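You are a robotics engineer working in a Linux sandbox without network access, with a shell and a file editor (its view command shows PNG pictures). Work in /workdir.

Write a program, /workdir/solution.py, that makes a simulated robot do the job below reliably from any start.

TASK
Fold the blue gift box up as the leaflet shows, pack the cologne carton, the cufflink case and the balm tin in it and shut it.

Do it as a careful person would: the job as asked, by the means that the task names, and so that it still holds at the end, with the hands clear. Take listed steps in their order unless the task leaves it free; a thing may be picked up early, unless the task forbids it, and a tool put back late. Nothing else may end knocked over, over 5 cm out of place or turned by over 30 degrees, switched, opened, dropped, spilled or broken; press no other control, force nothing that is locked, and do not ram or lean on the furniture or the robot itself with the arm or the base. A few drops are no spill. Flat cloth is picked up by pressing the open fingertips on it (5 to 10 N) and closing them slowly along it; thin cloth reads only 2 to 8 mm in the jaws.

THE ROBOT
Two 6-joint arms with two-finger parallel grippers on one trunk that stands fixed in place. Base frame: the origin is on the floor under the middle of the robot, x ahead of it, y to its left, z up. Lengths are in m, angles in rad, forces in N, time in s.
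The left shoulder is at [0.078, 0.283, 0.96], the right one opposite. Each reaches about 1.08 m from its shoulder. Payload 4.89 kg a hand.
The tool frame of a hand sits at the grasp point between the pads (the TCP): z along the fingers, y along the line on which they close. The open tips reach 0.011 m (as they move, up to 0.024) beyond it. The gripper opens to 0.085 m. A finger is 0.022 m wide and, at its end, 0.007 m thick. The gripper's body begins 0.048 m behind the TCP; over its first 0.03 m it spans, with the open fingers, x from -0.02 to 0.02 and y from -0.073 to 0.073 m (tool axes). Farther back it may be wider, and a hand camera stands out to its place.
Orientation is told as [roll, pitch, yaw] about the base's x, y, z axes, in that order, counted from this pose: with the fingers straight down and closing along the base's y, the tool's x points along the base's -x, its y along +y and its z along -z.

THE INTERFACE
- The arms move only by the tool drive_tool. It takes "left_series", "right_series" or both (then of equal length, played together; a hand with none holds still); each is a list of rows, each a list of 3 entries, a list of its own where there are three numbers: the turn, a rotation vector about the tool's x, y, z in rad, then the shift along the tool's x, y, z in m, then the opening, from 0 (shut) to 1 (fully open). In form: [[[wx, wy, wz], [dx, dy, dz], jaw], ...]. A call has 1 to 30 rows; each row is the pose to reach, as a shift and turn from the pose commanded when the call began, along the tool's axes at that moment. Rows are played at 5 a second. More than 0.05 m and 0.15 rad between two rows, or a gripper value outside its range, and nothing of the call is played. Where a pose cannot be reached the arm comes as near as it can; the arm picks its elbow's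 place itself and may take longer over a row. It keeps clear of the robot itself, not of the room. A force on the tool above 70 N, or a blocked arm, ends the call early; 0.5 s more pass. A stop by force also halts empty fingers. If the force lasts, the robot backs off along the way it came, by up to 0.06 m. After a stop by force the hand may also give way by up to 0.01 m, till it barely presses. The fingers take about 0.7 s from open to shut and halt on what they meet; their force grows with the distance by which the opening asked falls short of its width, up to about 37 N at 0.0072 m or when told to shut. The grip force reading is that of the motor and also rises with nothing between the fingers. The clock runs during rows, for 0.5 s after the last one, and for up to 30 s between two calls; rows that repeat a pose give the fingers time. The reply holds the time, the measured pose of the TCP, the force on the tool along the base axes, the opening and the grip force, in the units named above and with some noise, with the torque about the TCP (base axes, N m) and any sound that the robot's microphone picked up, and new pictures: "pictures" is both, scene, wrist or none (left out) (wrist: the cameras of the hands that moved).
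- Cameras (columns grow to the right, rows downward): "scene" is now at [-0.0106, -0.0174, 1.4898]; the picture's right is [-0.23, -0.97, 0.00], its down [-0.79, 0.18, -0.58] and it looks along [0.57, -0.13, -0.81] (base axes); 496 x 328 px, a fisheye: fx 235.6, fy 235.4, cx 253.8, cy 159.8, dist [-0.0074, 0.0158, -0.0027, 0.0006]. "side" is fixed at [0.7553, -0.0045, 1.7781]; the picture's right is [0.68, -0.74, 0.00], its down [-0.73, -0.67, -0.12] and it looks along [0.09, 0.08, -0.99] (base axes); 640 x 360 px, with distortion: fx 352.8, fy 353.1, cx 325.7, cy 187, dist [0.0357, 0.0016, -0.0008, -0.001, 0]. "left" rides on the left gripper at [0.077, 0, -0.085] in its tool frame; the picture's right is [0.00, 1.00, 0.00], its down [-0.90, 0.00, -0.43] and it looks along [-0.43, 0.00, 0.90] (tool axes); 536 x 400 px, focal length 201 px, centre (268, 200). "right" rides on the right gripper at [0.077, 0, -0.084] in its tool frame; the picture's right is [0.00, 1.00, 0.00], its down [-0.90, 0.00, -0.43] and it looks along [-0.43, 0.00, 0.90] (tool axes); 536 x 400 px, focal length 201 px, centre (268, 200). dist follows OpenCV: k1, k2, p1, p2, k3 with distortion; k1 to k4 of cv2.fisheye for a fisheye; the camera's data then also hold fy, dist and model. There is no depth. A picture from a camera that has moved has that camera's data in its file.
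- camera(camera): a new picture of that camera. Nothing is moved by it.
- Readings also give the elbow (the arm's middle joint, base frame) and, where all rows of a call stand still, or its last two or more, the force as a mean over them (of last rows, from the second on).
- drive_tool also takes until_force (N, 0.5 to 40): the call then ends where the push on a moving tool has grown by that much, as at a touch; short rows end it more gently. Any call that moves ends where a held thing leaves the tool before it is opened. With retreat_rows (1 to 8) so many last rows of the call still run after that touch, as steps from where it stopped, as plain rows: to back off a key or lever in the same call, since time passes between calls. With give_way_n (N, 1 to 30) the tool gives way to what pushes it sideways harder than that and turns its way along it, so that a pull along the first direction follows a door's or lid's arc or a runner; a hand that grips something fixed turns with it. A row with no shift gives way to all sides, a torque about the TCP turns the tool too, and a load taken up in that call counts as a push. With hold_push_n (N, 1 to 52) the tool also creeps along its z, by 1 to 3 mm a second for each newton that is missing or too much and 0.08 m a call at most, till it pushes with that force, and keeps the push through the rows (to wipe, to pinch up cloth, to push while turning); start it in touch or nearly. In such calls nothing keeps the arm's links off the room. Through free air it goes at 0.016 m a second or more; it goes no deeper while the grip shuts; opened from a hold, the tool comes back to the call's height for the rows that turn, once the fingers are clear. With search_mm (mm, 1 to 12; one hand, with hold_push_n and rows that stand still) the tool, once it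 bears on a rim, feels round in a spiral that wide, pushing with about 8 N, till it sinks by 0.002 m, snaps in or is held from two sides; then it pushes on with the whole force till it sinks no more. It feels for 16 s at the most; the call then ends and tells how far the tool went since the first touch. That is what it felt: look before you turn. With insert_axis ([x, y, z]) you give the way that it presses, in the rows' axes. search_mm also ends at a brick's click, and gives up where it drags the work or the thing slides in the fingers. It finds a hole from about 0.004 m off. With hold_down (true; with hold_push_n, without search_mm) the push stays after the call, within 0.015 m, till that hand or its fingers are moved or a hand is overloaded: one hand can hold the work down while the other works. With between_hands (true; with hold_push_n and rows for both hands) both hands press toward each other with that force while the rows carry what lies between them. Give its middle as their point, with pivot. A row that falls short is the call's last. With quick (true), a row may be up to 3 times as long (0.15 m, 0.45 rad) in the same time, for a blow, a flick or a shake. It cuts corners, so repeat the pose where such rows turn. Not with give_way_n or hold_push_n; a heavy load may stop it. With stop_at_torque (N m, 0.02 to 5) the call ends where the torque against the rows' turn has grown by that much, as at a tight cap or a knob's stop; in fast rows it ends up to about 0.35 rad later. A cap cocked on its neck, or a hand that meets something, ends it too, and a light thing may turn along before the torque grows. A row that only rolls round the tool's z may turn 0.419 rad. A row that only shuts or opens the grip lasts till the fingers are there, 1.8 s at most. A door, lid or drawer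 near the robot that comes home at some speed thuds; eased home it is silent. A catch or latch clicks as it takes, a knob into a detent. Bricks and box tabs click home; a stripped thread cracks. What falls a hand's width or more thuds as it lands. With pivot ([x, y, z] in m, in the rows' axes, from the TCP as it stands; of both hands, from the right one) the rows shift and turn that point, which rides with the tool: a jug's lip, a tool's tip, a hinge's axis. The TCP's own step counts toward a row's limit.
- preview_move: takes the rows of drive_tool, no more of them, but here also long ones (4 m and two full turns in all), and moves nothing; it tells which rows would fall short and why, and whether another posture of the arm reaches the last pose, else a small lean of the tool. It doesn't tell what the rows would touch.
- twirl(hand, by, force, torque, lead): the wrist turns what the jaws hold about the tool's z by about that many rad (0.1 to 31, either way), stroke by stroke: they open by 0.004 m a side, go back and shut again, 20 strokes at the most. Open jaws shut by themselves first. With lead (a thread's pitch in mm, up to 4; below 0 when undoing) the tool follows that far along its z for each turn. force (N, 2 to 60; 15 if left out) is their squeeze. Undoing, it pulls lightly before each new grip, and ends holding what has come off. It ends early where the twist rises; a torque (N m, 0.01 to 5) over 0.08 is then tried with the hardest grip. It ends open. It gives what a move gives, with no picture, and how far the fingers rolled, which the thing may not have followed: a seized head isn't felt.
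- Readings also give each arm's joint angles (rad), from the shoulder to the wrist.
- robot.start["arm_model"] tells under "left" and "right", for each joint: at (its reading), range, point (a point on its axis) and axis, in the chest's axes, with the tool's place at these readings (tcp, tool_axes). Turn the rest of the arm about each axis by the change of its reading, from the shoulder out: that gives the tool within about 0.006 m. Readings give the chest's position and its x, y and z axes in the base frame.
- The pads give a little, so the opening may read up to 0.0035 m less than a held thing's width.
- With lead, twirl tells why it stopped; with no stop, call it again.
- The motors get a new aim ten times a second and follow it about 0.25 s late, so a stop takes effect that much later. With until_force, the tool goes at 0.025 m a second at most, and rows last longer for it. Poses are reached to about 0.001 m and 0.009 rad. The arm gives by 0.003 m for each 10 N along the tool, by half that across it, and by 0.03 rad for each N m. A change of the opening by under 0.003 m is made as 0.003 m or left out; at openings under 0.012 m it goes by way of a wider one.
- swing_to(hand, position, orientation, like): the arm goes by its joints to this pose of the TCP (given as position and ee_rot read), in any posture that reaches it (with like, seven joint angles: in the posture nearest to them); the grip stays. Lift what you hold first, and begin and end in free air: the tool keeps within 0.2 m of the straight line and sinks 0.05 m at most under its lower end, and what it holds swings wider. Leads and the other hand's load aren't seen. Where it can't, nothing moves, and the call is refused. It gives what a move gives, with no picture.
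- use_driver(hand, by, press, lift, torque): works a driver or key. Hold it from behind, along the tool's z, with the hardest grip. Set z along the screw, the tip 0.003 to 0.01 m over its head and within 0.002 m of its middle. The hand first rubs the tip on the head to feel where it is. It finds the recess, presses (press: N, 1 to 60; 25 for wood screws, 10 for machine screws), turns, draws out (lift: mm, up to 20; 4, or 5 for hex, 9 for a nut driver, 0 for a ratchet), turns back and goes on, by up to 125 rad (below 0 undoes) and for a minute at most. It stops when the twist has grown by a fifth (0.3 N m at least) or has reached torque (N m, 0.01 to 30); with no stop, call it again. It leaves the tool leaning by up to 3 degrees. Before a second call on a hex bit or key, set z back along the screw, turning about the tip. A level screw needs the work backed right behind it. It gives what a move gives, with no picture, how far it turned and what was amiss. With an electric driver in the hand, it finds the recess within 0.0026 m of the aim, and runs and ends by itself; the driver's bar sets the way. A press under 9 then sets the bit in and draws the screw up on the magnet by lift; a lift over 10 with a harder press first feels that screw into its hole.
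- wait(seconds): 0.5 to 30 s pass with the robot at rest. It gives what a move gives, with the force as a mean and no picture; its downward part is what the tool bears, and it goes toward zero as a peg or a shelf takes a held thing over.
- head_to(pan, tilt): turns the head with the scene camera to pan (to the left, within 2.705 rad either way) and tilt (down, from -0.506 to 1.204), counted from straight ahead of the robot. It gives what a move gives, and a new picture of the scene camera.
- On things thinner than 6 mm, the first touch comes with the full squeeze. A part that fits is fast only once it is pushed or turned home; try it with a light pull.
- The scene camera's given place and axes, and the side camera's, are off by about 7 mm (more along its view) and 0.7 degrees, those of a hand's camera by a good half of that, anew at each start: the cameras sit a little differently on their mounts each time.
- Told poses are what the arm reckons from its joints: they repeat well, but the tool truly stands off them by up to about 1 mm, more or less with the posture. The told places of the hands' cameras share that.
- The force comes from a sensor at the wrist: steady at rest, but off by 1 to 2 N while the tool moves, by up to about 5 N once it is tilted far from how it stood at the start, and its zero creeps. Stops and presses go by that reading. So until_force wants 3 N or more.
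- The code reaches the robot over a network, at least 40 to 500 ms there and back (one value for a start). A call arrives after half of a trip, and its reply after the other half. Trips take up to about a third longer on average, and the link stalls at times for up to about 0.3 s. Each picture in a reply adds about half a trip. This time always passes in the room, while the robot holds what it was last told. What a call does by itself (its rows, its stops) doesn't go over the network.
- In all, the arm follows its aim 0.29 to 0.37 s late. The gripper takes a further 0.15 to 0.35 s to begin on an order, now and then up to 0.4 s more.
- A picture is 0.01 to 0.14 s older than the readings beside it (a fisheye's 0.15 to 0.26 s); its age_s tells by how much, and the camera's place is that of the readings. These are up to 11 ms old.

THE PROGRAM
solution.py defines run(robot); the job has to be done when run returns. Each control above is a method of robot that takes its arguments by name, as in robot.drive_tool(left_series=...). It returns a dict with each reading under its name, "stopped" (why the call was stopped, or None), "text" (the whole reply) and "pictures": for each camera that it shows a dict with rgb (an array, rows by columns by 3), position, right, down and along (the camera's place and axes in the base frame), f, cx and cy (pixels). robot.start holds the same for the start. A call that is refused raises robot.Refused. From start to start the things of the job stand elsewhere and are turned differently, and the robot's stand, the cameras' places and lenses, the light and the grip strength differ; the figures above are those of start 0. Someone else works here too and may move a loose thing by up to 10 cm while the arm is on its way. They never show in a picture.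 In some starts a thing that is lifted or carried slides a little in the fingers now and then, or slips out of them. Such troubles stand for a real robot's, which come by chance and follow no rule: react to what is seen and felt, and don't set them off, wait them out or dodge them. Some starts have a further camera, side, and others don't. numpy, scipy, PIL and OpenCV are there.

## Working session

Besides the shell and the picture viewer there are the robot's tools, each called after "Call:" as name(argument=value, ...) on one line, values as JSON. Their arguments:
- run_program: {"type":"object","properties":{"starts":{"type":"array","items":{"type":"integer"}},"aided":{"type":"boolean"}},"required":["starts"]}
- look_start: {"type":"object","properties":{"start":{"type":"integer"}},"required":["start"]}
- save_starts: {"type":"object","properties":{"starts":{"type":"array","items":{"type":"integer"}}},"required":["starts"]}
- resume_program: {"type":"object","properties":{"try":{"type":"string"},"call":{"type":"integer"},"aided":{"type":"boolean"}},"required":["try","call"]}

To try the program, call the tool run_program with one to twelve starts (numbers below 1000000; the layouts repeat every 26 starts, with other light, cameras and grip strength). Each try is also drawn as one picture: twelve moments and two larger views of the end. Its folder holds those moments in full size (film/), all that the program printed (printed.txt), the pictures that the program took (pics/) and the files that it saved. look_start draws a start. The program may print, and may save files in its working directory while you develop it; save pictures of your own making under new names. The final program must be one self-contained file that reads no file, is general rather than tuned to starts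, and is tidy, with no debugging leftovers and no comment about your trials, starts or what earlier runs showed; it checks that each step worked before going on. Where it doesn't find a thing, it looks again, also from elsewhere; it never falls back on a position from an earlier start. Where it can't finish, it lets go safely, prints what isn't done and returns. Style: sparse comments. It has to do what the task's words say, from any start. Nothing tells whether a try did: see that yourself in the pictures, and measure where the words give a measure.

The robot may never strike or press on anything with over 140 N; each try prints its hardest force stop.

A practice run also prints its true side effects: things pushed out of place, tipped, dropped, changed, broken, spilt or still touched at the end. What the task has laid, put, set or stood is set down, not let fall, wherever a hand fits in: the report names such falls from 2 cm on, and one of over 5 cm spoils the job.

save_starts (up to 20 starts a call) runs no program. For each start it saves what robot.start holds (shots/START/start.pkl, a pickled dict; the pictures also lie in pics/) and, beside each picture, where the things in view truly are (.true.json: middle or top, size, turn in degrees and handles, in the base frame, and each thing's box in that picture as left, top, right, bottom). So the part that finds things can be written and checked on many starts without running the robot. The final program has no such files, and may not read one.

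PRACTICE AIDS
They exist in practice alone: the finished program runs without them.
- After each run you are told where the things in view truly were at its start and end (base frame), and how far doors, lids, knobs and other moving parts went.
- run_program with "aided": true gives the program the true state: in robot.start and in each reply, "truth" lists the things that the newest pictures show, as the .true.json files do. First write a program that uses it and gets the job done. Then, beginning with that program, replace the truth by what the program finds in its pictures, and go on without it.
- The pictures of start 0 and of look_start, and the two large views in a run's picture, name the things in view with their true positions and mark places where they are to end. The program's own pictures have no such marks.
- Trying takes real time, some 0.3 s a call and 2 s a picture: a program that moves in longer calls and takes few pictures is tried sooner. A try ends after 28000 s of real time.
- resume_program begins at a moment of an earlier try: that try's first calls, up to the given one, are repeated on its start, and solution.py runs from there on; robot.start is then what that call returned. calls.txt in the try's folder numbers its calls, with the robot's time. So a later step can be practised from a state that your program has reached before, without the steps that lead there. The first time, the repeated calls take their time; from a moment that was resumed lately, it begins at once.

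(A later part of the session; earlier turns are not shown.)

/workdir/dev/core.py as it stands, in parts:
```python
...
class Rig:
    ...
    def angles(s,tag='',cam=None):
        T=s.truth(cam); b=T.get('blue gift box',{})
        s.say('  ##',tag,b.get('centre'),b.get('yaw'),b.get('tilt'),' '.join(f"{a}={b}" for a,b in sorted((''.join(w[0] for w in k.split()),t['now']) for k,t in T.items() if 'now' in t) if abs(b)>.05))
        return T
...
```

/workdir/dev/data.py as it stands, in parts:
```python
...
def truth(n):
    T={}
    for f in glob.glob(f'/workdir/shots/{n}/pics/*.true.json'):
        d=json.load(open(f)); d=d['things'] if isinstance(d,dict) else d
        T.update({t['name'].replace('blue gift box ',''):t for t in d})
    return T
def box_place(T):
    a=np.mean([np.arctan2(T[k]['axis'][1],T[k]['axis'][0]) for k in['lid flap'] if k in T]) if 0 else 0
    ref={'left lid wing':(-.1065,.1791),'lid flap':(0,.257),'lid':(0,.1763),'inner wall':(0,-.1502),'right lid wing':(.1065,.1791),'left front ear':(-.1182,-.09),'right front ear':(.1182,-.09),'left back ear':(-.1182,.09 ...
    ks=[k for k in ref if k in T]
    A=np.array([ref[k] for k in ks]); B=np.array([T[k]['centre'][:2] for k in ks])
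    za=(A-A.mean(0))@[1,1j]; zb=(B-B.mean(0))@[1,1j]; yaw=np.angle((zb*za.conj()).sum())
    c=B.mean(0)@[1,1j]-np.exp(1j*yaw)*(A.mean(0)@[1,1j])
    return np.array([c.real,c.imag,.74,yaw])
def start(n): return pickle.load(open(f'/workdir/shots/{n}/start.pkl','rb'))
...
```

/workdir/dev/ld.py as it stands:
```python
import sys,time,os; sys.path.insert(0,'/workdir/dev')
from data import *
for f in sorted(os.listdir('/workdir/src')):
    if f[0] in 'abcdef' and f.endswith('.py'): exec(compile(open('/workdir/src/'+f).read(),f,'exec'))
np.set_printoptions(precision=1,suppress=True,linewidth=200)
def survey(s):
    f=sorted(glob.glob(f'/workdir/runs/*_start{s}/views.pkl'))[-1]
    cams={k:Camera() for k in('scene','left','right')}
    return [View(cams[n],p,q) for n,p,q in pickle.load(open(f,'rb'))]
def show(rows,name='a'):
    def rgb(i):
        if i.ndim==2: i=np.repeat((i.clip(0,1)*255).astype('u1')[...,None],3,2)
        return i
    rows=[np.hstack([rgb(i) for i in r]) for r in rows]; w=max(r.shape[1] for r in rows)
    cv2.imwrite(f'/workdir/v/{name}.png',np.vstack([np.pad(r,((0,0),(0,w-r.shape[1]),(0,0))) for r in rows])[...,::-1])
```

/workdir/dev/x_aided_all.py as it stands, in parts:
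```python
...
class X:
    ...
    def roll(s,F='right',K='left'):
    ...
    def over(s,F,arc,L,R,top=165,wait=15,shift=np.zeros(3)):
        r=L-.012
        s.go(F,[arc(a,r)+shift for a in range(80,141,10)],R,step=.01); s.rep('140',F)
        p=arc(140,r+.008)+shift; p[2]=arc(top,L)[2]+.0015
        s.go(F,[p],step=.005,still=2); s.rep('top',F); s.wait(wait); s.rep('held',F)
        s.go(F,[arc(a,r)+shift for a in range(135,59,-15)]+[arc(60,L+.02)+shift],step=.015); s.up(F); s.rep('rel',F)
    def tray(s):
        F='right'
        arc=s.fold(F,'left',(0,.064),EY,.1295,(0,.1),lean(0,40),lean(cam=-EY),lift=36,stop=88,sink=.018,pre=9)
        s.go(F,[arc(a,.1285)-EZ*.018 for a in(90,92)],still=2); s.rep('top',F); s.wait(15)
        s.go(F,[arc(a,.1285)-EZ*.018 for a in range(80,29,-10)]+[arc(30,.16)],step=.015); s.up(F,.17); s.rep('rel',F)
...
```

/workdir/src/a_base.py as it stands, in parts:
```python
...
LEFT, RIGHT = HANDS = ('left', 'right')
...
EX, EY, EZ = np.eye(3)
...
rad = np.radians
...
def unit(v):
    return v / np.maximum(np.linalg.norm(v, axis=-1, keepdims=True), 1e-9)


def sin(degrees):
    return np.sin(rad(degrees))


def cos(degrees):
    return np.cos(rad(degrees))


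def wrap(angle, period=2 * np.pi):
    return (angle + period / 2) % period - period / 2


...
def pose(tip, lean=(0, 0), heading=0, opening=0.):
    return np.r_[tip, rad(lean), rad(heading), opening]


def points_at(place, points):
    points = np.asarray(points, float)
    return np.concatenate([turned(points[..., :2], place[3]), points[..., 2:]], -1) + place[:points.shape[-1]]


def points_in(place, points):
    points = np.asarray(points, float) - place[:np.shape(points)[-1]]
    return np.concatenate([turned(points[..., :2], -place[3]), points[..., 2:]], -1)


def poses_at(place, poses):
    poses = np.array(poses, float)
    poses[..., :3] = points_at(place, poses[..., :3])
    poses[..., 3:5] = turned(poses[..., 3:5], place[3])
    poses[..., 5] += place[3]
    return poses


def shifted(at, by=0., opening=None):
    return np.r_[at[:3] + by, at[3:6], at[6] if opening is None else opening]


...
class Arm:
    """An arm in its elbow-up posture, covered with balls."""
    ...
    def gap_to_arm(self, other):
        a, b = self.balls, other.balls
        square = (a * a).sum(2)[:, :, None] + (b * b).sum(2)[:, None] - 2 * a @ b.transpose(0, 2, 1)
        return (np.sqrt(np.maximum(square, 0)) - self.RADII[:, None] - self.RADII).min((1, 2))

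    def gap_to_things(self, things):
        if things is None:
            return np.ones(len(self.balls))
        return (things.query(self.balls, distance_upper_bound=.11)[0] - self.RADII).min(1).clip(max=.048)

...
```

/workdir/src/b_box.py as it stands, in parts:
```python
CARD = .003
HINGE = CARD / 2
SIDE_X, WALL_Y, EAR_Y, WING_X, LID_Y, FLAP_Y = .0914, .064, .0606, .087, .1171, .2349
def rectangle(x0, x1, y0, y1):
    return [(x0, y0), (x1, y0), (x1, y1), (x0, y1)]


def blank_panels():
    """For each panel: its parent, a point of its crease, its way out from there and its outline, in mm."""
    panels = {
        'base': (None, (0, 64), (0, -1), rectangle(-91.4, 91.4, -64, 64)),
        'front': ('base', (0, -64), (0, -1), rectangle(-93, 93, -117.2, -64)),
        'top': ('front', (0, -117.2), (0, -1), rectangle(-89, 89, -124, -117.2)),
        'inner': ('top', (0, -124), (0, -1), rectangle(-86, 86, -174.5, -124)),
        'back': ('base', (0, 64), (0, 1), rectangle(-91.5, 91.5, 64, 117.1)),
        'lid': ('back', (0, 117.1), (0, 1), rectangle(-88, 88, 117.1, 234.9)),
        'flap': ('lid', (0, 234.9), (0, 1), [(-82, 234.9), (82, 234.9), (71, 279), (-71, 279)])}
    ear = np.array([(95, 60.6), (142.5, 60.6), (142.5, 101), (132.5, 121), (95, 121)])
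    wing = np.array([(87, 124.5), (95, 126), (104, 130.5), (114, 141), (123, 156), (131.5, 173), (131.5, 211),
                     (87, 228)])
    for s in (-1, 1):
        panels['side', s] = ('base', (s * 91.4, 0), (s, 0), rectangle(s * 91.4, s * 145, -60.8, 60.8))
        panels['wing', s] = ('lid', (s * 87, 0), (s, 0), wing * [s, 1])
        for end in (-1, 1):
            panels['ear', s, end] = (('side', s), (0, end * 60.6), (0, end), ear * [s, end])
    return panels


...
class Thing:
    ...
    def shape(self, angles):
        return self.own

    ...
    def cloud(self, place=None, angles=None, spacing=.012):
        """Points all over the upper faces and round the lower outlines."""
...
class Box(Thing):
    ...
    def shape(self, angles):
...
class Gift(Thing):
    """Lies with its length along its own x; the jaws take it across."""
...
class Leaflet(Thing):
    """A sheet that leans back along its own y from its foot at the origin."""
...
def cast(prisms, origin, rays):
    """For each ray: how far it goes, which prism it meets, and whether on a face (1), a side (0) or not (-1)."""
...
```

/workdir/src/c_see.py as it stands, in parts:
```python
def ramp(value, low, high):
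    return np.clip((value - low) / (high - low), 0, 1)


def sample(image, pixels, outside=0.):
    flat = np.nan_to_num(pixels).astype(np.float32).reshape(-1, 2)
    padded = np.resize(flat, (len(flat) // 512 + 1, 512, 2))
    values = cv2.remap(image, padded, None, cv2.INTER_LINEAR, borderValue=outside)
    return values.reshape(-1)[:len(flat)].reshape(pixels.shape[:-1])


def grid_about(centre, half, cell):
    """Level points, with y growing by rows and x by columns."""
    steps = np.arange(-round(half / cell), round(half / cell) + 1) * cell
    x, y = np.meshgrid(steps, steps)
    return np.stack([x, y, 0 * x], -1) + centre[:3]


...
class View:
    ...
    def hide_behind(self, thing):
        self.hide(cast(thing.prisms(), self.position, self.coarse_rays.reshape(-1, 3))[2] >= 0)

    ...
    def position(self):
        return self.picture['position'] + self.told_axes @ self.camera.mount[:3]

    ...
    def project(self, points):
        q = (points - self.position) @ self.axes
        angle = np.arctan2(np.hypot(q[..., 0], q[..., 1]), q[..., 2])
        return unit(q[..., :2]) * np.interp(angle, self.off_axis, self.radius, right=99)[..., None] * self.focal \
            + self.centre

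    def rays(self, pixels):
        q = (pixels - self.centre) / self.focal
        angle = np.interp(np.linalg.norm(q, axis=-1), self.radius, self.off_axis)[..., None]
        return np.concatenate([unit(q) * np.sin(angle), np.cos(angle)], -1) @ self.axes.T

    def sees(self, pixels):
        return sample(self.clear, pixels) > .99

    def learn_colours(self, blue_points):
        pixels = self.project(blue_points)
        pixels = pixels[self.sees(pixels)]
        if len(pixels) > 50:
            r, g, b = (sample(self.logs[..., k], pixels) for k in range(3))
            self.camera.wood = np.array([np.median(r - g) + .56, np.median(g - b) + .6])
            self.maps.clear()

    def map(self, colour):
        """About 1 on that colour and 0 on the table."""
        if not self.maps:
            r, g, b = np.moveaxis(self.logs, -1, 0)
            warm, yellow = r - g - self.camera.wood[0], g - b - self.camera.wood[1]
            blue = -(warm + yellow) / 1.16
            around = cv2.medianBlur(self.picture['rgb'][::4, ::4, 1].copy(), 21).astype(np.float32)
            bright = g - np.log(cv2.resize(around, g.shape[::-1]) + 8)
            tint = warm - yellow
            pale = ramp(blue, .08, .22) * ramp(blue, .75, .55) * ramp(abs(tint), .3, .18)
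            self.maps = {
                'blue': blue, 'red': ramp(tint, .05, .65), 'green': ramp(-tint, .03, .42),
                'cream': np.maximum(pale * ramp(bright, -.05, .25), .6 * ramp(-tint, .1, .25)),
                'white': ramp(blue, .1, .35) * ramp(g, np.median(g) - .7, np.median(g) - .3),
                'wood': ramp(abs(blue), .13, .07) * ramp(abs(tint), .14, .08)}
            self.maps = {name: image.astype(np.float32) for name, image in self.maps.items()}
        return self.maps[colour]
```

View /workdir/v/a.png

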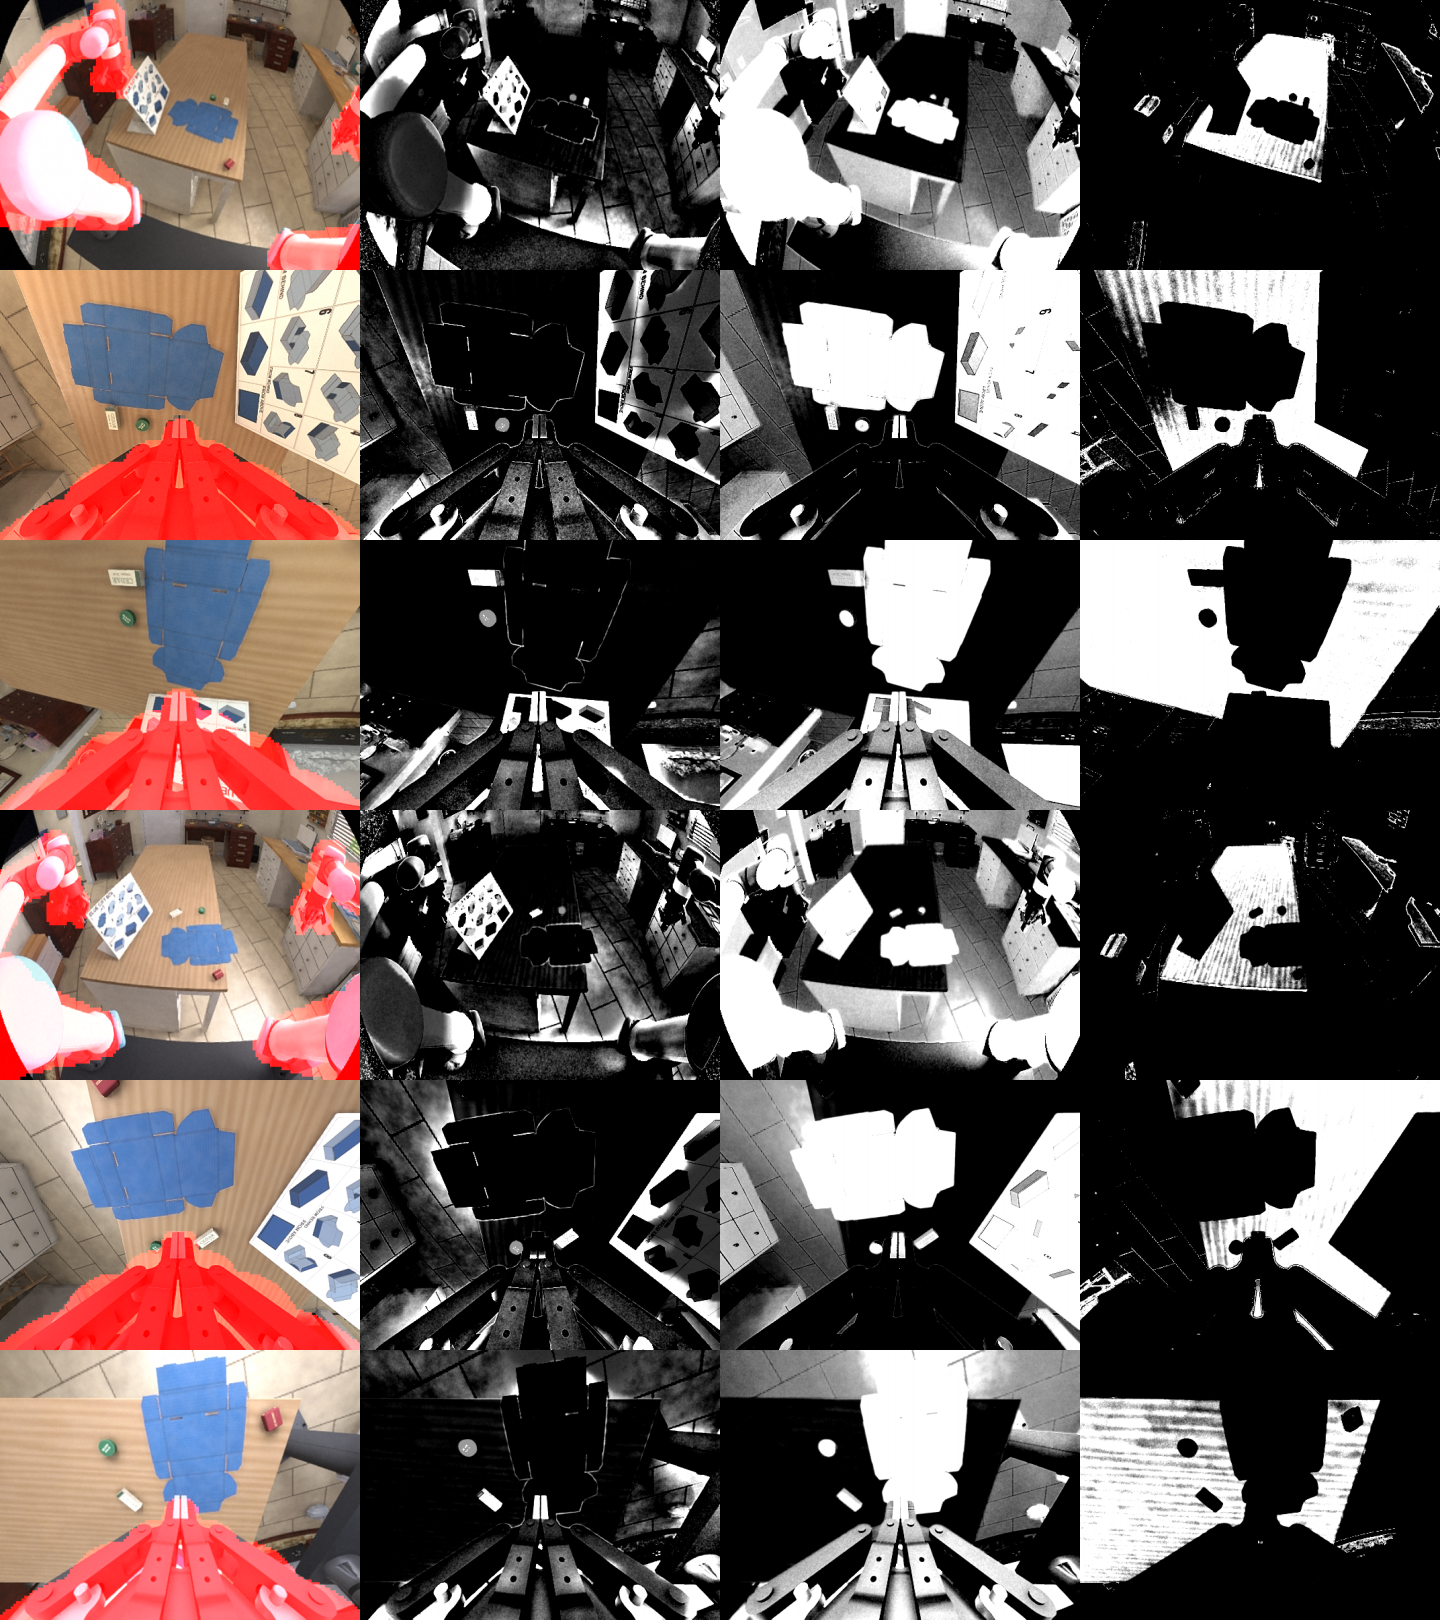

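```bash
cd /workdir && cat >> src/c_see.py <<'E'


def painted(thing, kind):
    return np.array([*thing.paint, 0.])[kind]


def search(thing, views, centre, half, yaws, cell, allowed=None):
    """The place near the centre where the pictures best show the thing's faces and none of its colour round them."""
    own = thing.shape(thing.angles)
    middles = own[:, 1].mean(1, keepdims=True)
    border = np.concatenate([own[:, 1] + (np.roll(own[:, 1], -1, 1) - own[:, 1]) * k for k in (0, .25, .5, .75)], 1)
    out = unit(border - middles)
    inner = np.concatenate([border - 1.5 * cell * out, (border + middles) / 2], 1).reshape(-1, 3)
    outer = (border + 2.5 * cell * out).reshape(-1, 3)
    points = np.vstack([inner[::len(inner) // 150 + 1], outer])
    inside = np.arange(len(points)) < len(points) - len(outer)
    rim, size = int(np.linalg.norm(points[:, :2], axis=1).max() / cell) + 2, 2 * round(half / cell) + 1
    grid = grid_about(centre, (size // 2 + rim) * cell, cell)
    scores = np.zeros((len(yaws), size, size), np.float32)
    level = .7 if thing.colour == 'blue' else .5
    for view in views:
        evidence = (2 * ramp(view.map(thing.colour), level - .2, level + .2) - 1) * view.clear
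        layers = {}
        for score, yaw in zip(scores, yaws):
            place = np.r_[centre[:3], yaw]
            spots = points_at(place, points)
            looks = painted(thing, cast(thing.prisms(place), view.position, unit(spots - view.position))[2]) > .5
            cells = np.round((spots - centre[:3]) / cell).astype(int)
            for sign, chosen in ((1, inside & looks), (-1, ~inside & ~looks)):
                for i, j, k in cells[chosen]:
                    if k not in layers:
                        layers[k] = sample(evidence, view.project(grid + EZ * k * cell))
                    score += layers[k][rim + j:rim + j + size, rim + i:rim + i + size] * float(sign / 2 / chosen.sum())
    spots = grid[rim:-rim, rim:-rim]
    if allowed:
        scores[:, ~allowed(spots)] = -1
    best = np.unravel_index(scores.argmax(), scores.shape)
    return np.r_[spots[best[1:]], yaws[best[0]]], scores.max()


class Edges:
    """Points on the thing's edges that should show in a view, and where across them the picture has these edges."""
    ACROSS = np.arange(-3.75, 4, .5)
    BLUR = np.exp(-((ACROSS[:, None] - ACROSS) / 1.1) ** 2)
    BLUR /= BLUR.sum(0)

    def __init__(self, thing, view, reach, angles=None, parts=None):
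        self.view = view
        prisms = thing.prisms(angles=angles)
        index = np.arange(prisms.size // 3).reshape(prisms.shape[:3])
        index = index if parts is None else index[parts]
        a, b = np.r_[index.ravel(), index[:, 0].ravel()], np.r_[np.roll(index, -1, 2).ravel(), index[:, 1].ravel()]
        corners = prisms.reshape(-1, 3)
        spacing = 3 * np.linalg.norm(thing.place[:3] - view.position) / view.focal[0]
        counts = np.round(np.linalg.norm(corners[a] - corners[b], axis=1) / spacing).astype(int)
        self.a, self.b = np.repeat(a, counts), np.repeat(b, counts)
        self.share = np.concatenate([(np.arange(n) + .5) / max(n, 1) for n in counts])[:, None]
        points = self.points(prisms)
        pixels = view.project(points)
        along = unit(view.project(points + .001 * unit(corners[self.b] - corners[self.a])) - pixels)
        normal = along[:, ::-1] * [1, -1]

        def across(offsets):
            return pixels[keep, None] + normal[keep, None] * np.array(offsets)[:, None]

        keep = np.arange(len(points))
        keep = keep[view.sees(across([-4, 0, 4])).all(1)]
        far, _, kind = cast(prisms, view.position, view.rays(across([-.25, .25])).reshape(-1, 3))
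        nearest = far.reshape(-1, 2).min(1) - np.linalg.norm(points[keep] - view.position, axis=1)
        keep = keep[(np.ptp(painted(thing, kind).reshape(-1, 2), axis=1) > .5) & (nearest > -.006)]
        kind = cast(prisms, view.position, view.rays(across(self.ACROSS)).reshape(-1, 3))[2]
        model = painted(thing, kind).reshape(-1, len(self.ACROSS)) @ self.BLUR
        model -= model.mean(1, keepdims=True)
        shifts = np.arange(-reach - .5, reach + .6, .5)
        line = across(np.arange(shifts[0] + self.ACROSS[0], shifts[-1] + self.ACROSS[-1] + .1, .5))
        seen = np.mean([sample(view.map(thing.colour), line + k * along[keep, None]) for k in (-1, 0, 1)], 0)
        seen = np.lib.stride_tricks.sliding_window_view(seen, len(self.ACROSS), axis=1)
        match = 1 - (seen - model[:, None]).var(2) / model.var(1, keepdims=True)
        rows = np.arange(len(keep))
        peak = 1 + (match - .15 * abs(shifts) / reach)[:, 1:-1].argmax(1)
        before, top, after = (match[rows, peak + k] for k in (-1, 0, 1))
        shift = shifts[peak] + .5 * np.clip((after - before) / np.maximum(4 * top - 2 * before - 2 * after, 1e-6), -1, 1)
        good = (top > .45) & (seen[rows, peak].max(1) > (.75 if thing.colour == 'blue' else .5))
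        strong = model.std(1) > .17
        self.expected, self.found = strong.sum(), (good & strong).sum()
        good &= strong
        keep = keep[good]
        self.a, self.b, self.share, self.normal = self.a[keep], self.b[keep], self.share[keep], normal[keep]
        self.pixels = pixels[keep] + self.normal * shift[good, None]

    def points(self, prisms):
        corners = prisms.reshape(-1, 3)
        return corners[self.a] + (corners[self.b] - corners[self.a]) * self.share

    def misfit(self, prisms):
        return ((self.view.project(self.points(prisms)) - self.pixels) * self.normal).sum(1)


def fit(thing, views, angles=(), height=False, cameras=(), reaches=(8, 4, 2)):
    """Moves the thing, the named creases and the cameras' mounts onto the edges; gives the share of edges found."""
    spread = np.r_[.03, .03, .03 if height else 1e-6, .3, [12] * len(angles), ([.004] * 3 + [.007] * 3) * len(cameras)]
    prior = np.r_[thing.place, [thing.angles[name] for name in angles], np.zeros(6 * len(cameras))]

    def apply(x):
        values = prior + x * spread
        thing.place = values[:4]
        thing.angles.update(zip(angles, values[4:]))
        for camera, mount in zip(cameras, values[4 + len(angles):].reshape(-1, 6)):
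            camera.mount = mount

    def cost(x):
        apply(x)
        prisms = thing.prisms()
        off = np.concatenate([each.misfit(prisms) for each in edges]) / (reach / 3)
        return np.r_[np.sign(off) * np.sqrt(np.log1p(off ** 2)), x]

    x = np.r_[np.zeros(4 + len(angles)), np.ravel([camera.mount for camera in cameras])] / spread
    for reach in reaches:
        edges = [Edges(thing, view, reach) for view in views]
        x = least_squares(cost, x, ftol=1e-4, max_nfev=15).x
        apply(x)
    edges = [Edges(thing, view, 1.5) for view in views]
    return sum(each.found for each in edges) / max(20, sum(each.expected for each in edges))
E
cat > dev/t1.py <<'E'
exec(open('/workdir/dev/ld.py').read())
def err(p,q,per=2*np.pi): return np.r_[(p[:3]-q[:3])*1e3,np.degrees(wrap(p[3]-q[3],per))]
for s in map(int,sys.argv[1:]):
    V=survey(s); T=truth(s); P=box_place(T); b=Box(); t=time.time()
    b.place,sc=search(b,V[1:2],np.array([.7,0,.74]),.5,rad(np.arange(0,360,6)),.008)
    print(s,'search',err(b.place,P),round(sc,2),round(time.time()-t,1))
    for v in V[1:]: v.learn_colours(b.cloud())
    q=fit(b,V[2:],height=True,reaches=(14,8,4)); print(' fit',err(b.place,P),round(q,2),round(time.time()-t,1))
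    C=[V[1].camera,V[2].camera,V[4].camera]
    q=fit(b,V[1:],height=True,cameras=C,reaches=(6,3,2)); print(' cal',err(b.place,P),round(q,2),round(time.time()-t,1),*[c.mount*1e3 for c in C])
    b.place[2]=.74
    q=fit(b,V[1:],cameras=C,reaches=(3,2)); print(' cal',err(b.place,P),round(q,2),round(time.time()-t,1),*[c.mount*1e3 for c in C])
    print('  rms',[round(Edges(b,v,2).misfit(b.prisms()).std(),2) for v in V[1:]])
    l=Leaflet(); l.place,sc=search(l,V[1:],b.place,.75,rad(np.arange(0,360,6)),.012); p0=l.place.copy(); q=fit(l,V[1:],reaches=(10,5,3))
    L=T.get('gift box leaflet')
    if L:
        Lp=np.r_[L['centre'][:2],.74,rad(L['yaw'])]; Lp[:3]=points_at(Lp,[0,-.0965,0])
        print(' leaflet',err(p0,Lp),err(l.place,Lp),round(sc,2),round(q,2),round(time.time()-t,1))
    for v in V: v.hide_behind(l)
    for g in(Gift('cologne carton','cream',(.088,.032,.023),(0,1)),Gift('cufflink case','red',(.05,.04,.022)),Gift('balm tin','green',(.049,.049,.02),round_=True)):
        G=np.r_[T[g.name]['centre'][:2],.74,rad(T[g.name]['yaw'])]
        g.place,sc=search(g,V[1:],b.place,.5,rad(np.arange(0,1 if g.round else 180,12)),.004); p0=g.place.copy()
        q=fit(g,V[1:],reaches=(5,3,2))
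        print('  ',g.name,err(p0,G,np.pi),err(g.place,G,np.pi),round(sc,2),round(q,2),round(time.time()-t,1))
E
python3 dev/t1.py 0 13 17 22
```

```text
0 search [-5.2 17.   0.   1.8] 0.84 0.3
 fit [-1.6 -0.5 -5.9  0. ] 0.92 0.6
 cal [-0.9 -0.1 -0.  -0.2] 0.96 0.9 [ 0.7  4.2 -7.7  6.8  7.6 12.1] [ 0.5  3.7 -8.9 -3.8 -0.2  5.6] [  4.5  -0.4   3.9  -4.5 -10.1   7. ]
 cal [-0.9 -0.1 -0.  -0.2] 0.96 1.2 [ 0.7  4.2 -7.7  6.8  7.6 12.2] [ 0.5  3.7 -8.9 -3.8 -0.2  5.7] [  4.5  -0.3   3.8  -4.4 -10.2   7.1]
  rms [np.float64(0.36), np.float64(0.41), np.float64(0.37), np.float64(0.45), np.float64(0.4)]
 leaflet [-143.1 -305.5   -0.  -104. ] [-142.3 -307.8   -0.  -106.5] 2.1 0.27 1.6
   cologne carton [-261.7  414.    -0.    -9. ] [-255.8  408.2    0.    -7.1] 2.27 0.55 1.8
   cufflink case [  1.3   5.   -0.  -89. ] [ -6.5  -5.1   0.  -81.4] 1.68 0.74 1.9
   balm tin [-3.7  5.  -0.  38. ] [ 0.5 -0.6 -0.  41.3] 0.95 1.0 2.0
13 search [9.  7.1 0.  1.7] 0.91 0.3
 fit [ 0.9  0.1 -2.2 -0.5] 0.97 0.5
 cal [ 0.7  0.3 -2.7 -0.5] 0.99 0.8 [-4.3  0.  -3.  -5.8  7.4  8.2] [-0.8 -0.4 -4.7  0.3 -0.4  1.5] [-0.4 -1.7  2.  -1.6  1.3 -0.1]
 cal [ 0.6  0.1 -0.  -0.5] 0.99 1.1 [-4.4 -0.5 -4.1 -4.7  7.7  7.7] [-0.6  1.2 -7.   0.9 -0.9  1.4] [-0.3 -0.4 -0.5 -1.6  0.8 -0.4]
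  rms [np.float64(0.28), np.float64(0.42), np.float64(0.41), np.float64(0.45), np.float64(0.53)]
   cologne carton [-1.3  0.  -0.  -7. ] [-1.8 -0.2 -0.  -2.5] 2.48 0.94 1.6
   cufflink case [  5.7   2.   -0.  -11. ] [ 1.3  1.9 -0.  -0.1] 2.71 0.92 1.8
   balm tin [-4.3  3.  -0.  38. ] [-0.3 -2.7  0.  46.2] 4.22 1.0 1.9
17 search [  6.8 -21.9   0.   -1.2] 0.93 0.3
 fit [-1.4 -1.4 -8.  -0.1] 0.97 0.5
 cal [-0.9 -0.3 -9.3 -0.1] 0.99 0.9 [ -6.3   4.6  -1.7  -6.6 -11.8  -3.4] [ 1.7 -6.4  4.7 -4.5 -1.5  8.4] [ 1.9  0.2 -2.5 -5.3 -5.4 -5. ]
 cal [-0.9 -0.  -0.  -0.1] 0.99 1.1 [ -7.    2.7  -5.9  -2.4 -11.6  -4.3] [ 2.4 -2.5 -3.7 -4.6 -1.6  7.2] [  1.2   4.1 -10.7  -5.7  -3.3  -5.5]
  rms [np.float64(0.3), np.float64(0.42), np.float64(0.37), np.float64(0.4), np.float64(0.54)]
 leaflet [-198.3 -448.9   -0.   -71. ] [-199.7 -465.    -0.   -67.7] 1.94 0.3 1.5
   cologne carton [ -1.7  -2.2  -0.  -24. ] [ 0.1  0.8 -0.  -1.9] 2.34 0.6 1.7
   cufflink case [ 3.3  0.8 -0.  -2. ] [-3.1  0.8 -0.  -0.3] 3.45 0.96 1.8
   balm tin [ -6.7  -1.2  -0.  -42. ] [  0.5   0.1  -0.  -25.2] 2.98 1.0 1.9
22 search [  6.9 -24.8   0.    1.5] 0.9 0.3
 fit [-1.6  0.6  4.9  0.2] 0.97 0.5
 cal [-0.4 -0.2 -2.3  0.2] 1.0 0.9 [ -3.7   4.3  -2.3  -6.1 -13.9  -5. ] [-0.2 -4.5  0.8 -5.5 -0.5  4.2] [-0.9 -1.5  9.4  1.4 -4.2 -2.5]
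 cal [-0.4  0.1 -0.   0.3] 1.0 1.1 [ -3.7   3.9  -3.6  -5.2 -14.1  -6.2] [ 0.5 -3.2 -1.1 -5.  -0.6  2.2] [-0.7 -0.4  7.3  1.2 -3.6 -4.3]
  rms [np.float64(0.32), np.float64(0.41), np.float64(0.34), np.float64(0.45), np.float64(0.55)]
   cologne carton [-5.4  0.9 -0.  -7. ] [ 1.   0.  -0.   0.3] 2.64 0.95 1.7
   cufflink case [ 4.6  1.9 -0.  -3. ] [-1.4 -1.6 -0.   6.4] 2.6 0.97 1.8
   balm tin [  2.6   3.9  -0.  -36. ] [  1.9  -1.6  -0.  -27.4] 2.56 1.0 1.9
```

```bash
cd /workdir && python3 - <<'E'
import re
s=open('src/c_see.py').read()
s=s.replace("'white': ramp(blue, .1, .35) * ramp(g, np.median(g) - .7, np.median(g) - .3),","'white': ramp(blue, .1, .35) * ramp(blue, .85, .65) * ramp(g - np.median(g), -.3, .1),")
open('src/c_see.py','w').write(s)
E
python3 dev/t1.py 0 17 | grep -v "cal\|fit\|rms"; python3 - <<'E'
exec(open('/workdir/dev/ld.py').read())
im=np.full((640,1000,3),255,'u1'); px=lambda p:(int(370+p[1]*2000),int(320+p[0]*2000))
b=Box(); b.place=np.zeros(4)
for p in b.prisms(): cv2.polylines(im,[np.array([px(q) for q in p[1]])],True,(150,150,150))
for s in (0,13,17,22):
    V=survey(s); b.place=box_place(truth(s))
    for v in V[1:]: v.learn_colours(b.cloud())
    fit(b,V[1:],cameras=[V[1].camera,V[2].camera,V[4].camera],reaches=(8,4,2))
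    for v in V[2:]:
        e=Edges(b,v,3); r=v.rays(e.pixels); P=v.position+r*((.743-v.position[2])/r[:,2])[:,None]; M=e.points(b.prisms())
        for p,m in zip(points_in(b.place,P),points_in(b.place,M)): cv2.circle(im,px(m+(p-m)*5),1,(255,0,0),-1)
show([[im]])
E
```

```text
0 search [-5.2 17.   0.   1.8] 0.84 0.3
 leaflet [ 0.9 -5.5 -0.  -2. ] [10.   3.6  0.  -0.4] 1.7 0.8 1.5
   cologne carton [-1.7 -2.  -0.   3. ] [ 0.1 -1.7  0.   0.1] 3.67 0.87 1.6
   cufflink case [  1.3   5.   -0.  -89. ] [ -6.5  -5.1   0.  -81.4] 1.68 0.74 1.8
   balm tin [-7.7  1.  -0.  38. ] [ 0.3 -0.4  0.  41. ] 4.55 1.0 1.9
17 search [  6.8 -21.9   0.   -1.2] 0.93 0.3
 leaflet [ 5.7  7.1 -0.  -5. ] [ 6.3  0.4 -0.  -0.4] 1.51 0.86 1.6
   cologne carton [-5.7 -6.2 -0.  24. ] [-4.2 -3.5 -0.  13.7] 3.37 0.72 1.8
   cufflink case [ 3.3  0.8 -0.  -2. ] [-3.1  0.8 -0.  -0.2] 3.61 0.98 1.9
   balm tin [ -6.7  -1.2  -0.  -42. ] [  0.7  -0.   -0.  -25.2] 3.98 1.0 2.0
```

View /workdir/v/a.png

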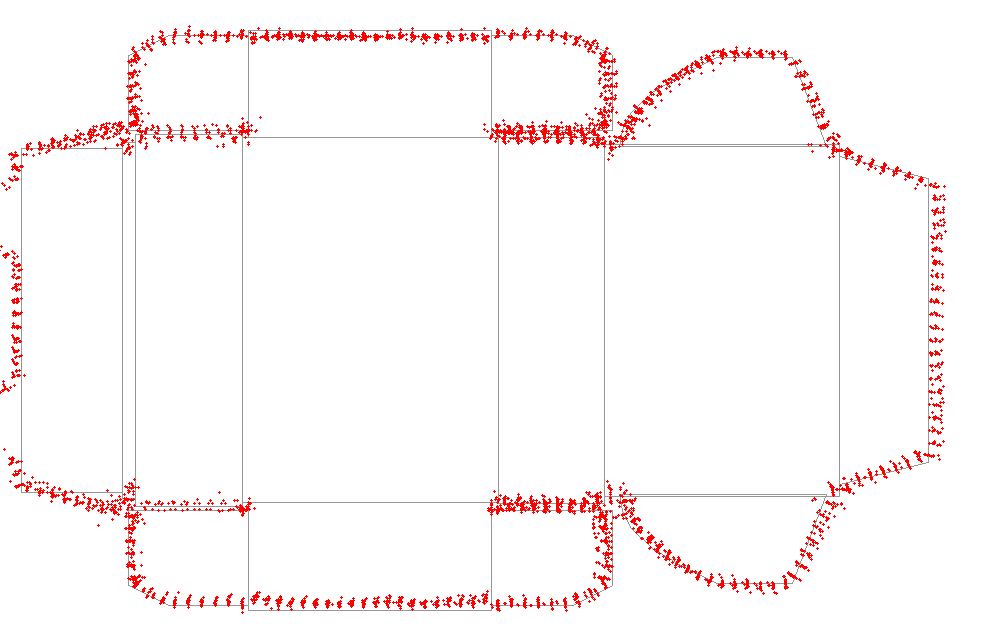

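```bash
cd /workdir && python3 - <<'E'
s=open('src/b_box.py').read()
s=s.replace("rectangle(-86, 86, -174.5, -124))","[(-86, -174.9), (86, -174.9), (88, -124), (-88, -124)])").replace("(71, 279), (-71, 279)","(71, 279.5), (-71, 279.5)").replace("s * 145,","s * 144.3,").replace("(131.5, 173), (131.5, 211)","(131.8, 173), (131.8, 211)").replace("(132.5, 121), (95, 121)","(132.5, 120.6), (95, 120.6)")
open('src/b_box.py','w').write(s)
exec(open('/workdir/dev/ld.py').read())
st=start(0)
m=st['arm_model']['right']
for j in (m['joints'] if 'joints' in m else m): print(j)
for n in range(26):
    T=truth(n); o=[]
    for k in('cologne carton','balm tin','cufflink case'):
        c=np.array(T[k]['centre']); d=[np.hypot(c[0]-.06,c[1]-y) for y in(.42,-.42)]
        h=np.argmin(d); a=np.degrees(np.arctan2(c[1]-(.42,-.42)[h],c[0]-.06))
        o.append('%.2f/%.2f %3d'%(d[0],d[1],wrap(T[k]['yaw']-a,180)))
    print(n,*o,sep=' | ')
E
grep -n "range\|2.95\|roll" dev/kin.py
```

```text
at
range
point
axis
slides
tcp
tool_axes
0 | 1.01/1.03  20 | 1.01/1.10 -20 | 0.67/0.60 -68
1 | 0.92/1.02  18 | 0.98/0.98   8 | 0.61/0.58 -62
2 | 1.09/1.03 -40 | 1.05/1.17   1 | 0.61/0.77 -29
3 | 0.88/0.83 -10 | 0.88/0.68 -75 | 0.48/0.55  80
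4 | 1.01/1.07  -5 | 1.08/1.05 -45 | 0.78/0.60  85
5 | 0.88/0.98 -74 | 0.94/0.82 -36 | 0.50/0.57  55
6 | 1.07/1.01 -58 | 1.03/1.11   0 | 0.76/0.61  81
7 | 0.91/0.81 -60 | 0.86/0.65   0 | 0.43/0.63  83
8 | 0.92/1.04  25 | 0.86/1.06  47 | 0.45/0.72  52
9 | 1.04/1.06 -54 | 0.94/0.97 -13 | 0.62/0.56  20
10 | 1.02/0.93 -84 | 0.72/0.56  52 | 0.61/0.44  68
11 | 1.00/0.82 -10 | 0.87/0.70  26 | 0.45/0.67  74
12 | 0.98/1.01  70 | 0.99/0.93  50 | 0.66/0.53  42
13 | 0.87/0.75  55 | 0.94/0.87 -61 | 0.49/0.65  38
14 | 0.99/1.10  -6 | 1.00/1.02  15 | 0.61/0.66 -17
15 | 0.87/0.85  39 | 1.00/0.93 -37 | 0.48/0.59  10
16 | 0.95/1.00  81 | 1.03/1.00  83 | 0.55/0.67 -79
17 | 0.92/1.03 -29 | 1.03/0.98  20 | 0.71/0.52  89
18 | 0.91/0.97 -41 | 0.98/1.10  82 | 0.56/0.63 -60
19 | 1.04/1.10 -70 | 1.08/1.02 -19 | 0.83/0.74 -70
20 | 1.02/1.12  36 | 1.02/1.19 -67 | 0.63/0.79  87
21 | 1.04/0.91  13 | 1.04/1.00  37 | 0.98/0.81 -22
22 | 1.20/0.68   8 | 1.34/0.75  61 | 0.80/0.39 -28
23 | 0.99/0.89  30 | 0.77/0.91 -79 | 0.64/0.42   5
24 | 0.89/0.98   9 | 0.96/0.90 -23 | 0.62/0.52 -86
25 | 1.10/1.02 -35 | 0.98/0.90  -8 | 0.71/0.54 -61
22:    roll=np.arctan2(np.cross(a5,-R[:,0])@z,-R[:,0]@a5)
23:    slack=min(UPPER+FORE-.008-L,L-.25,(2.95-abs(roll))*.1,(bend-.35)*.2)
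26:    return slack,np.array(balls),roll
28:    slack,arm,roll=posture(h,p,R); b=hand_balls(jaw); b[:,:3]=p+b[:,:3]@R.T
```

```bash
cd /workdir && python3 - <<'E'
import sys; sys.path.insert(0,'dev')
from data import *
st=start(0)
for h in('left','right'): print(h,st['arm_model'][h]['range'],st['arm_model'][h]['at'])
E
cat dev/e2.py | head -40
```

```text
left [[-2.96706, 2.96706], [-1.65806, 1.95477], [0.0, 0.0], [0.03491, 2.86234], [-1.15192, 4.76475], [-2.96706, 2.96706], [-3.05433, 3.05433]] [-0.12776, 0.40544, 0.0, 1.4371, 1.84237, 1.57062, -0.12758]
right [[-2.96706, 2.96706], [-1.65806, 1.95477], [0.0, 0.0], [0.03491, 2.86234], [-1.15192, 4.76475], [-2.96706, 2.96706], [-3.05433, 3.05433]] [0.30997, 0.15621, 0.0, 1.56521, 1.72212, 1.56992, 0.31015]
def run(robot):
    g=Rig(robot); c,B=box_frame(g.truth())
    W=lambda *v:c+B@np.array(v)
    R=B@aim([-.3,0,-1],[-1,0,0]); out=[]
    g.go('right',([.5,-.5,1.05],))
    for y in(-.13,-.04,.05,.14,.23):
        for x in(-.07,.11):
            g.go('left',(W(x,y,.14)-R@[.077,0,-.085],R))
            out.append(robot.camera(camera='left')['pictures']['left'])
    pickle.dump((c,B,out),open('blank.pkl','wb'))
```

```bash
cd /workdir
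cat > src/d_plan.py <<'E'


# The ways of doing each step, in the box's frame: y runs from the front wall to the lid.
FRONT, REAR = 'front', 'rear'
FACE = .011
HOVER = .1


def hands_for(place):
    return {FRONT: RIGHT, REAR: LEFT} if np.cos(place[3]) > 0 else {FRONT: LEFT, REAR: RIGHT}


def in_room(place, poses):
    """Poses of the box's frame in the base frame, with the cameras kept toward the robot."""
    poses = np.array(poses, float)
    if np.cos(place[3]) <= 0:
        poses[..., 5] = np.pi - poses[..., 5]
    poses = poses_at(place, poses)
    poses[..., 5] = wrap(poses[..., 5])
    return poses


def raised(at, height):
    return np.r_[at[:2], max(at[2], height), at[3:]]


def pinning(x, y, lean, height=CARD):
    return pose([x, y, height + .007 * abs(sin(lean))], (0, lean))


class Way:
    """One hand works along a path while the other holds still."""
    hover = HOVER

    def __init__(self, worker, path, holder=None):
        self.worker, self.helper = worker, FRONT if worker == REAR else REAR
        self.path, self.holder = np.array(path), holder

    def margins(self, places, obstacles):
        """For each place of the box, the least room that the arms have."""
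        margins = np.empty(len(places))
        for chosen in (np.cos(places[:, 3]) > 0, np.cos(places[:, 3]) <= 0):
            if not chosen.any():
                continue
            hands = hands_for(places[chosen][0])
            path = np.vstack([self.path, raised(self.path[0], self.hover)])
            arm = Arm(hands[self.worker], np.vstack([in_room(place, path) for place in places[chosen]]))
            room = [arm.slack + .01, arm.gap_to_things(obstacles)]
            if self.holder is not None:
                holder = np.broadcast_to(self.holder, path.shape)
                other = Arm(hands[self.helper], np.vstack([in_room(place, holder) for place in places[chosen]]))
                room += [other.slack + .01, other.gap_to_things(obstacles), arm.gap_to_arm(other) + .02]
            margins[chosen] = np.min(room, 0).reshape(-1, len(path)).min(1)
        return margins


class Fold(Way):
    """The flat of the shut fingers lifts a panel by its edge, then pushes it over."""

    def __init__(self, worker, holder, panel, hinge, inward, length, push, top, heading=0, aside=0., lean=0, hover=HOVER):
        self.panel, self.length, self.push, self.top = panel, length, push, top
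        self.hinge, self.inward = np.r_[hinge, HINGE], np.asarray(inward, float)
        self.heading, self.aside, self.lean, self.hover = heading, aside, lean, hover
        self.lift = 44 if length < .06 else 38
        self.start = self.on_edge(0, length + .009)
        super().__init__(worker, [self.start, self.under(45), self.under(70), self.beyond(top)], holder)

    def on_edge(self, angle, radius):
        tip = self.hinge - self.inward * (radius * cos(angle) + FACE) + EZ * (radius * sin(angle) - HINGE)
        return pose(tip, heading=self.heading)

    def under(self, angle):
        at = self.on_edge(angle, self.length - .001)
        at[2] = max(.002, at[2] - .008 - .07 * self.length)
        return at

    def beyond(self, angle):
        if self.length > .06:
            return self.under(angle)
        at = shifted(self.on_edge(angle, self.length - .012),
                     (EZ * (1 - cos(angle)) - self.inward * sin(angle)) * HINGE + EY * self.aside)
        at[4] = rad(self.lean)
        return at


def side_ways(s):
    return [Fold(FRONT, pinning(-s * .015, 0, lean), ('side', s), (s * SIDE_X, 0), -s * EX, .053, 12, 148,
                 aside=-.04, lean=-10) for lean in (35, 45)]


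def front_ways():
    return [Fold(FRONT, pinning(0, .025, lean), 'front', (0, -WALL_Y), EY, .111, 9, 90, 90) for lean in (35, 45)]


def back_ways():
    return [Fold(FRONT, pinning(0, .1, 40), 'base', (0, WALL_Y), EY, .1295, 9, 92, 90)]


def wing_ways(s):
    fold = ('wing', s), (s * WING_X, .192), -s * EX, .0448, 13, 160
    return [Fold(REAR, pinning(-s * .03, .17, -22), *fold, aside=.005, lean=20, hover=.15),
            Fold(FRONT, pinning(-s * .03, .195, 35), *fold, aside=-.005, lean=-20, hover=.15)]


def flap_ways():
    return [Fold(REAR, pinning(0, .16, -22), 'flap', (0, FLAP_Y), -EY, .0446, 15, 107, heading, lean=10, hover=.15)
            for heading in (-90, 90)]


class Sweep(Way):
    """The shut fingers swing an ear round the end of its side wall."""
    top = 160

    def __init__(self, worker, holder, s, end):
        self.s, self.end, self.panel = s, end, ('ear', s, end)
        super().__init__(worker, [self.at(angle) for angle in (-25, 45, 90, 125, self.top)], holder)

    def at(self, angle, side=88):
        along = self.end * EY * cos(angle) - self.s * EX * sin(angle)
        out = self.end * EY * sin(angle) + self.s * EX * cos(angle)
        height = np.interp(angle, [90, 130], [.02, .011])
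        hinge = np.array([self.s * (SIDE_X + .04 * cos(max(side, 85))), self.end * EAR_Y, height])
        return pose(hinge + .042 * along + HINGE * out + np.clip(3 * out, -1, 1) * [FACE, .007, 0])


def ear_ways(s, end):
    if end < 0:
        return [Sweep(FRONT, pinning(0, .05, lean), s, end) for lean in (35, 45)]
    return [Sweep(REAR, pinning(0, -.0595, -lean, .0562), s, end) for lean in (20, 30)]


class Roll(Way):
    """The rear finger of the open jaws rolls the inner wall over, and the jaws then pinch the double wall."""
    OPENING = .048
    hover = .12

    def __init__(self, holder):
        self.rise = [self.finger(-.0655 - .095 * cos(a), .095 * sin(a)) for a in range(40, 91, 10)]
        self.over = [self.finger(-.061 + .04 * cos(a), .056 + .038 * sin(a)) for a in range(80, -1, -10)]
        self.down = self.finger(-.021, .016)
        self.shut = [pose([0, -.0635 + w / 4, .016], opening=w) for w in (.04, .032, .024, .016)]
        self.press = pose([0, -.058, .057])
        super().__init__(FRONT, [self.finger(-.17, .06), self.rise[-1], self.over[4], self.down], holder)

    def finger(self, y, z):
        return pose([0, y - .007 - self.OPENING / 2, z], opening=self.OPENING)


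def roll_ways():
    return [Roll(pinning(0, .025, lean)) for lean in (35, 45)]


def astride(tilt, opening=.051):
    """The open jaws over the front wall of the tilted tray."""
    return pose([0, WALL_Y - .125 * cos(tilt) + .0465 * sin(tilt), .125 * sin(tilt) + .0545 * cos(tilt) - .0185],
                opening=opening)


class Shut(Way):
    """The rear hand brings the lid over; the front hand backs the box, then steers the flap inside."""
    hover = .19

    def __init__(self):
        self.stop = self.corner(-.0655, .05, 35)
        self.guide = [self.corner(y, z, 10) for y, z in
                      ((-.1, .078), (-.08, .078), (-.074, .072), (-.066, .067), (-.058, .063), (-.05, .061))]
        self.clear = self.corner(-.15, .1, 10)
        path = [self.behind(44), self.behind(90), self.on_lid(30), self.on_lid(59), self.on_lid(75), self.on_lid(92),
                self.on_lid(0)]
        super().__init__(REAR, path, np.array([self.stop] * 4 + [self.guide[-1], self.clear] + [self.stop] * 2))

    @staticmethod
    def corner(y, z, lean):
        return pose([0, y - FACE * cos(lean), z - FACE * sin(lean)], (0, -lean), 90)

    @staticmethod
    def behind(angle):
        return pose([0, WALL_Y + .172 * cos(angle) + FACE + HINGE, .172 * sin(angle) - .018], heading=-90)

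    @staticmethod
    def on_lid(angle, radius=.06):
        lean = np.interp(angle, [0, 75, 90], [10, 10, -3])
        return pose([0, .0635 - radius * sin(angle) + FACE * cos(lean), .0547 + radius * cos(angle) - FACE * sin(lean)],
                    (0, lean), -90)


LOOKOUTS = {FRONT: pose([.04, -.12, .21]), REAR: pose([.04, .15, .21])}
STEPS = {
    **{('side', s): side_ways(s) for s in (-1, 1)}, **{('ear', s, -1): ear_ways(s, -1) for s in (-1, 1)},
    'front': front_ways(), 'inner': roll_ways(), **{('ear', s, 1): ear_ways(s, 1) for s in (-1, 1)},
    'base': back_ways(), **{('wing', s): wing_ways(s) for s in (-1, 1)}, 'flap': flap_ways(),
    'tray': [Way(FRONT, [astride(46), astride(0)])], 'lid': [Shut()]}
E
cat > dev/t2.py <<'E'
exec(open('/workdir/dev/ld.py').read())
for p in([.6,0,.74,0],[.6,0,.74,np.pi],[.7,0,.74,0],[.55,0,.74,-.7],[.6,0,.74,.5],[.5,-.35,.74,-.3],[.5,-.35,.74,-.8]):
    print(p,' '.join('%s:%s'%(''.join(map(str,k)) ,'/'.join('%d'%(w.margins(np.array([p]),None)[0]*1e3) for w in W)) for k,W in STEPS.items()))
E
python3 dev/t2.py
```

```text
[0.6, 0, 0.74, 0] side-1:34/46 side1:45/52 ear-1-1:58/70 ear1-1:58/70 front:103/82 inner:19/35 ear-11:57/67 ear11:53/66 base:57 wing-1:32/37 wing1:35/-18 flap:53/13 tray:140 lid:25
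[0.6, 0, 0.74, 3.141592653589793] side-1:45/52 side1:34/46 ear-1-1:58/70 ear1-1:58/70 front:103/82 inner:19/35 ear-11:53/66 ear11:57/67 base:57 wing-1:35/-18 wing1:32/37 flap:53/13 tray:140 lid:25
[0.7, 0, 0.74, 0] side-1:34/46 side1:8/8 ear-1-1:58/70 ear1-1:58/70 front:103/82 inner:19/35 ear-11:57/67 ear11:53/66 base:57 wing-1:32/37 wing1:35/-94 flap:53/13 tray:139 lid:25
[0.55, 0, 0.74, -0.7] side-1:34/46 side1:45/52 ear-1-1:58/70 ear1-1:58/70 front:96/96 inner:19/35 ear-11:57/67 ear11:53/66 base:57 wing-1:32/37 wing1:32/36 flap:53/13 tray:140 lid:25
[0.6, 0, 0.74, 0.5] side-1:34/46 side1:45/52 ear-1-1:58/70 ear1-1:58/70 front:103/109 inner:19/35 ear-11:57/67 ear11:53/66 base:57 wing-1:32/37 wing1:35/11 flap:53/13 tray:139 lid:25
[0.5, -0.35, 0.74, -0.3] side-1:-58/-58 side1:45/52 ear-1-1:-62/-62 ear1-1:58/70 front:40/40 inner:19/35 ear-11:55/52 ear11:-10/-10 base:56 wing-1:32/37 wing1:4/38 flap:53/13 tray:70 lid:25
[0.5, -0.35, 0.74, -0.8] side-1:-24/-24 side1:45/52 ear-1-1:-54/-54 ear1-1:58/68 front:-57/-57 inner:-39/-39 ear-11:-19/-51 ear11:-74/-74 base:18 wing-1:32/28 wing1:-104/38 flap:41/13 tray:44 lid:-76
```

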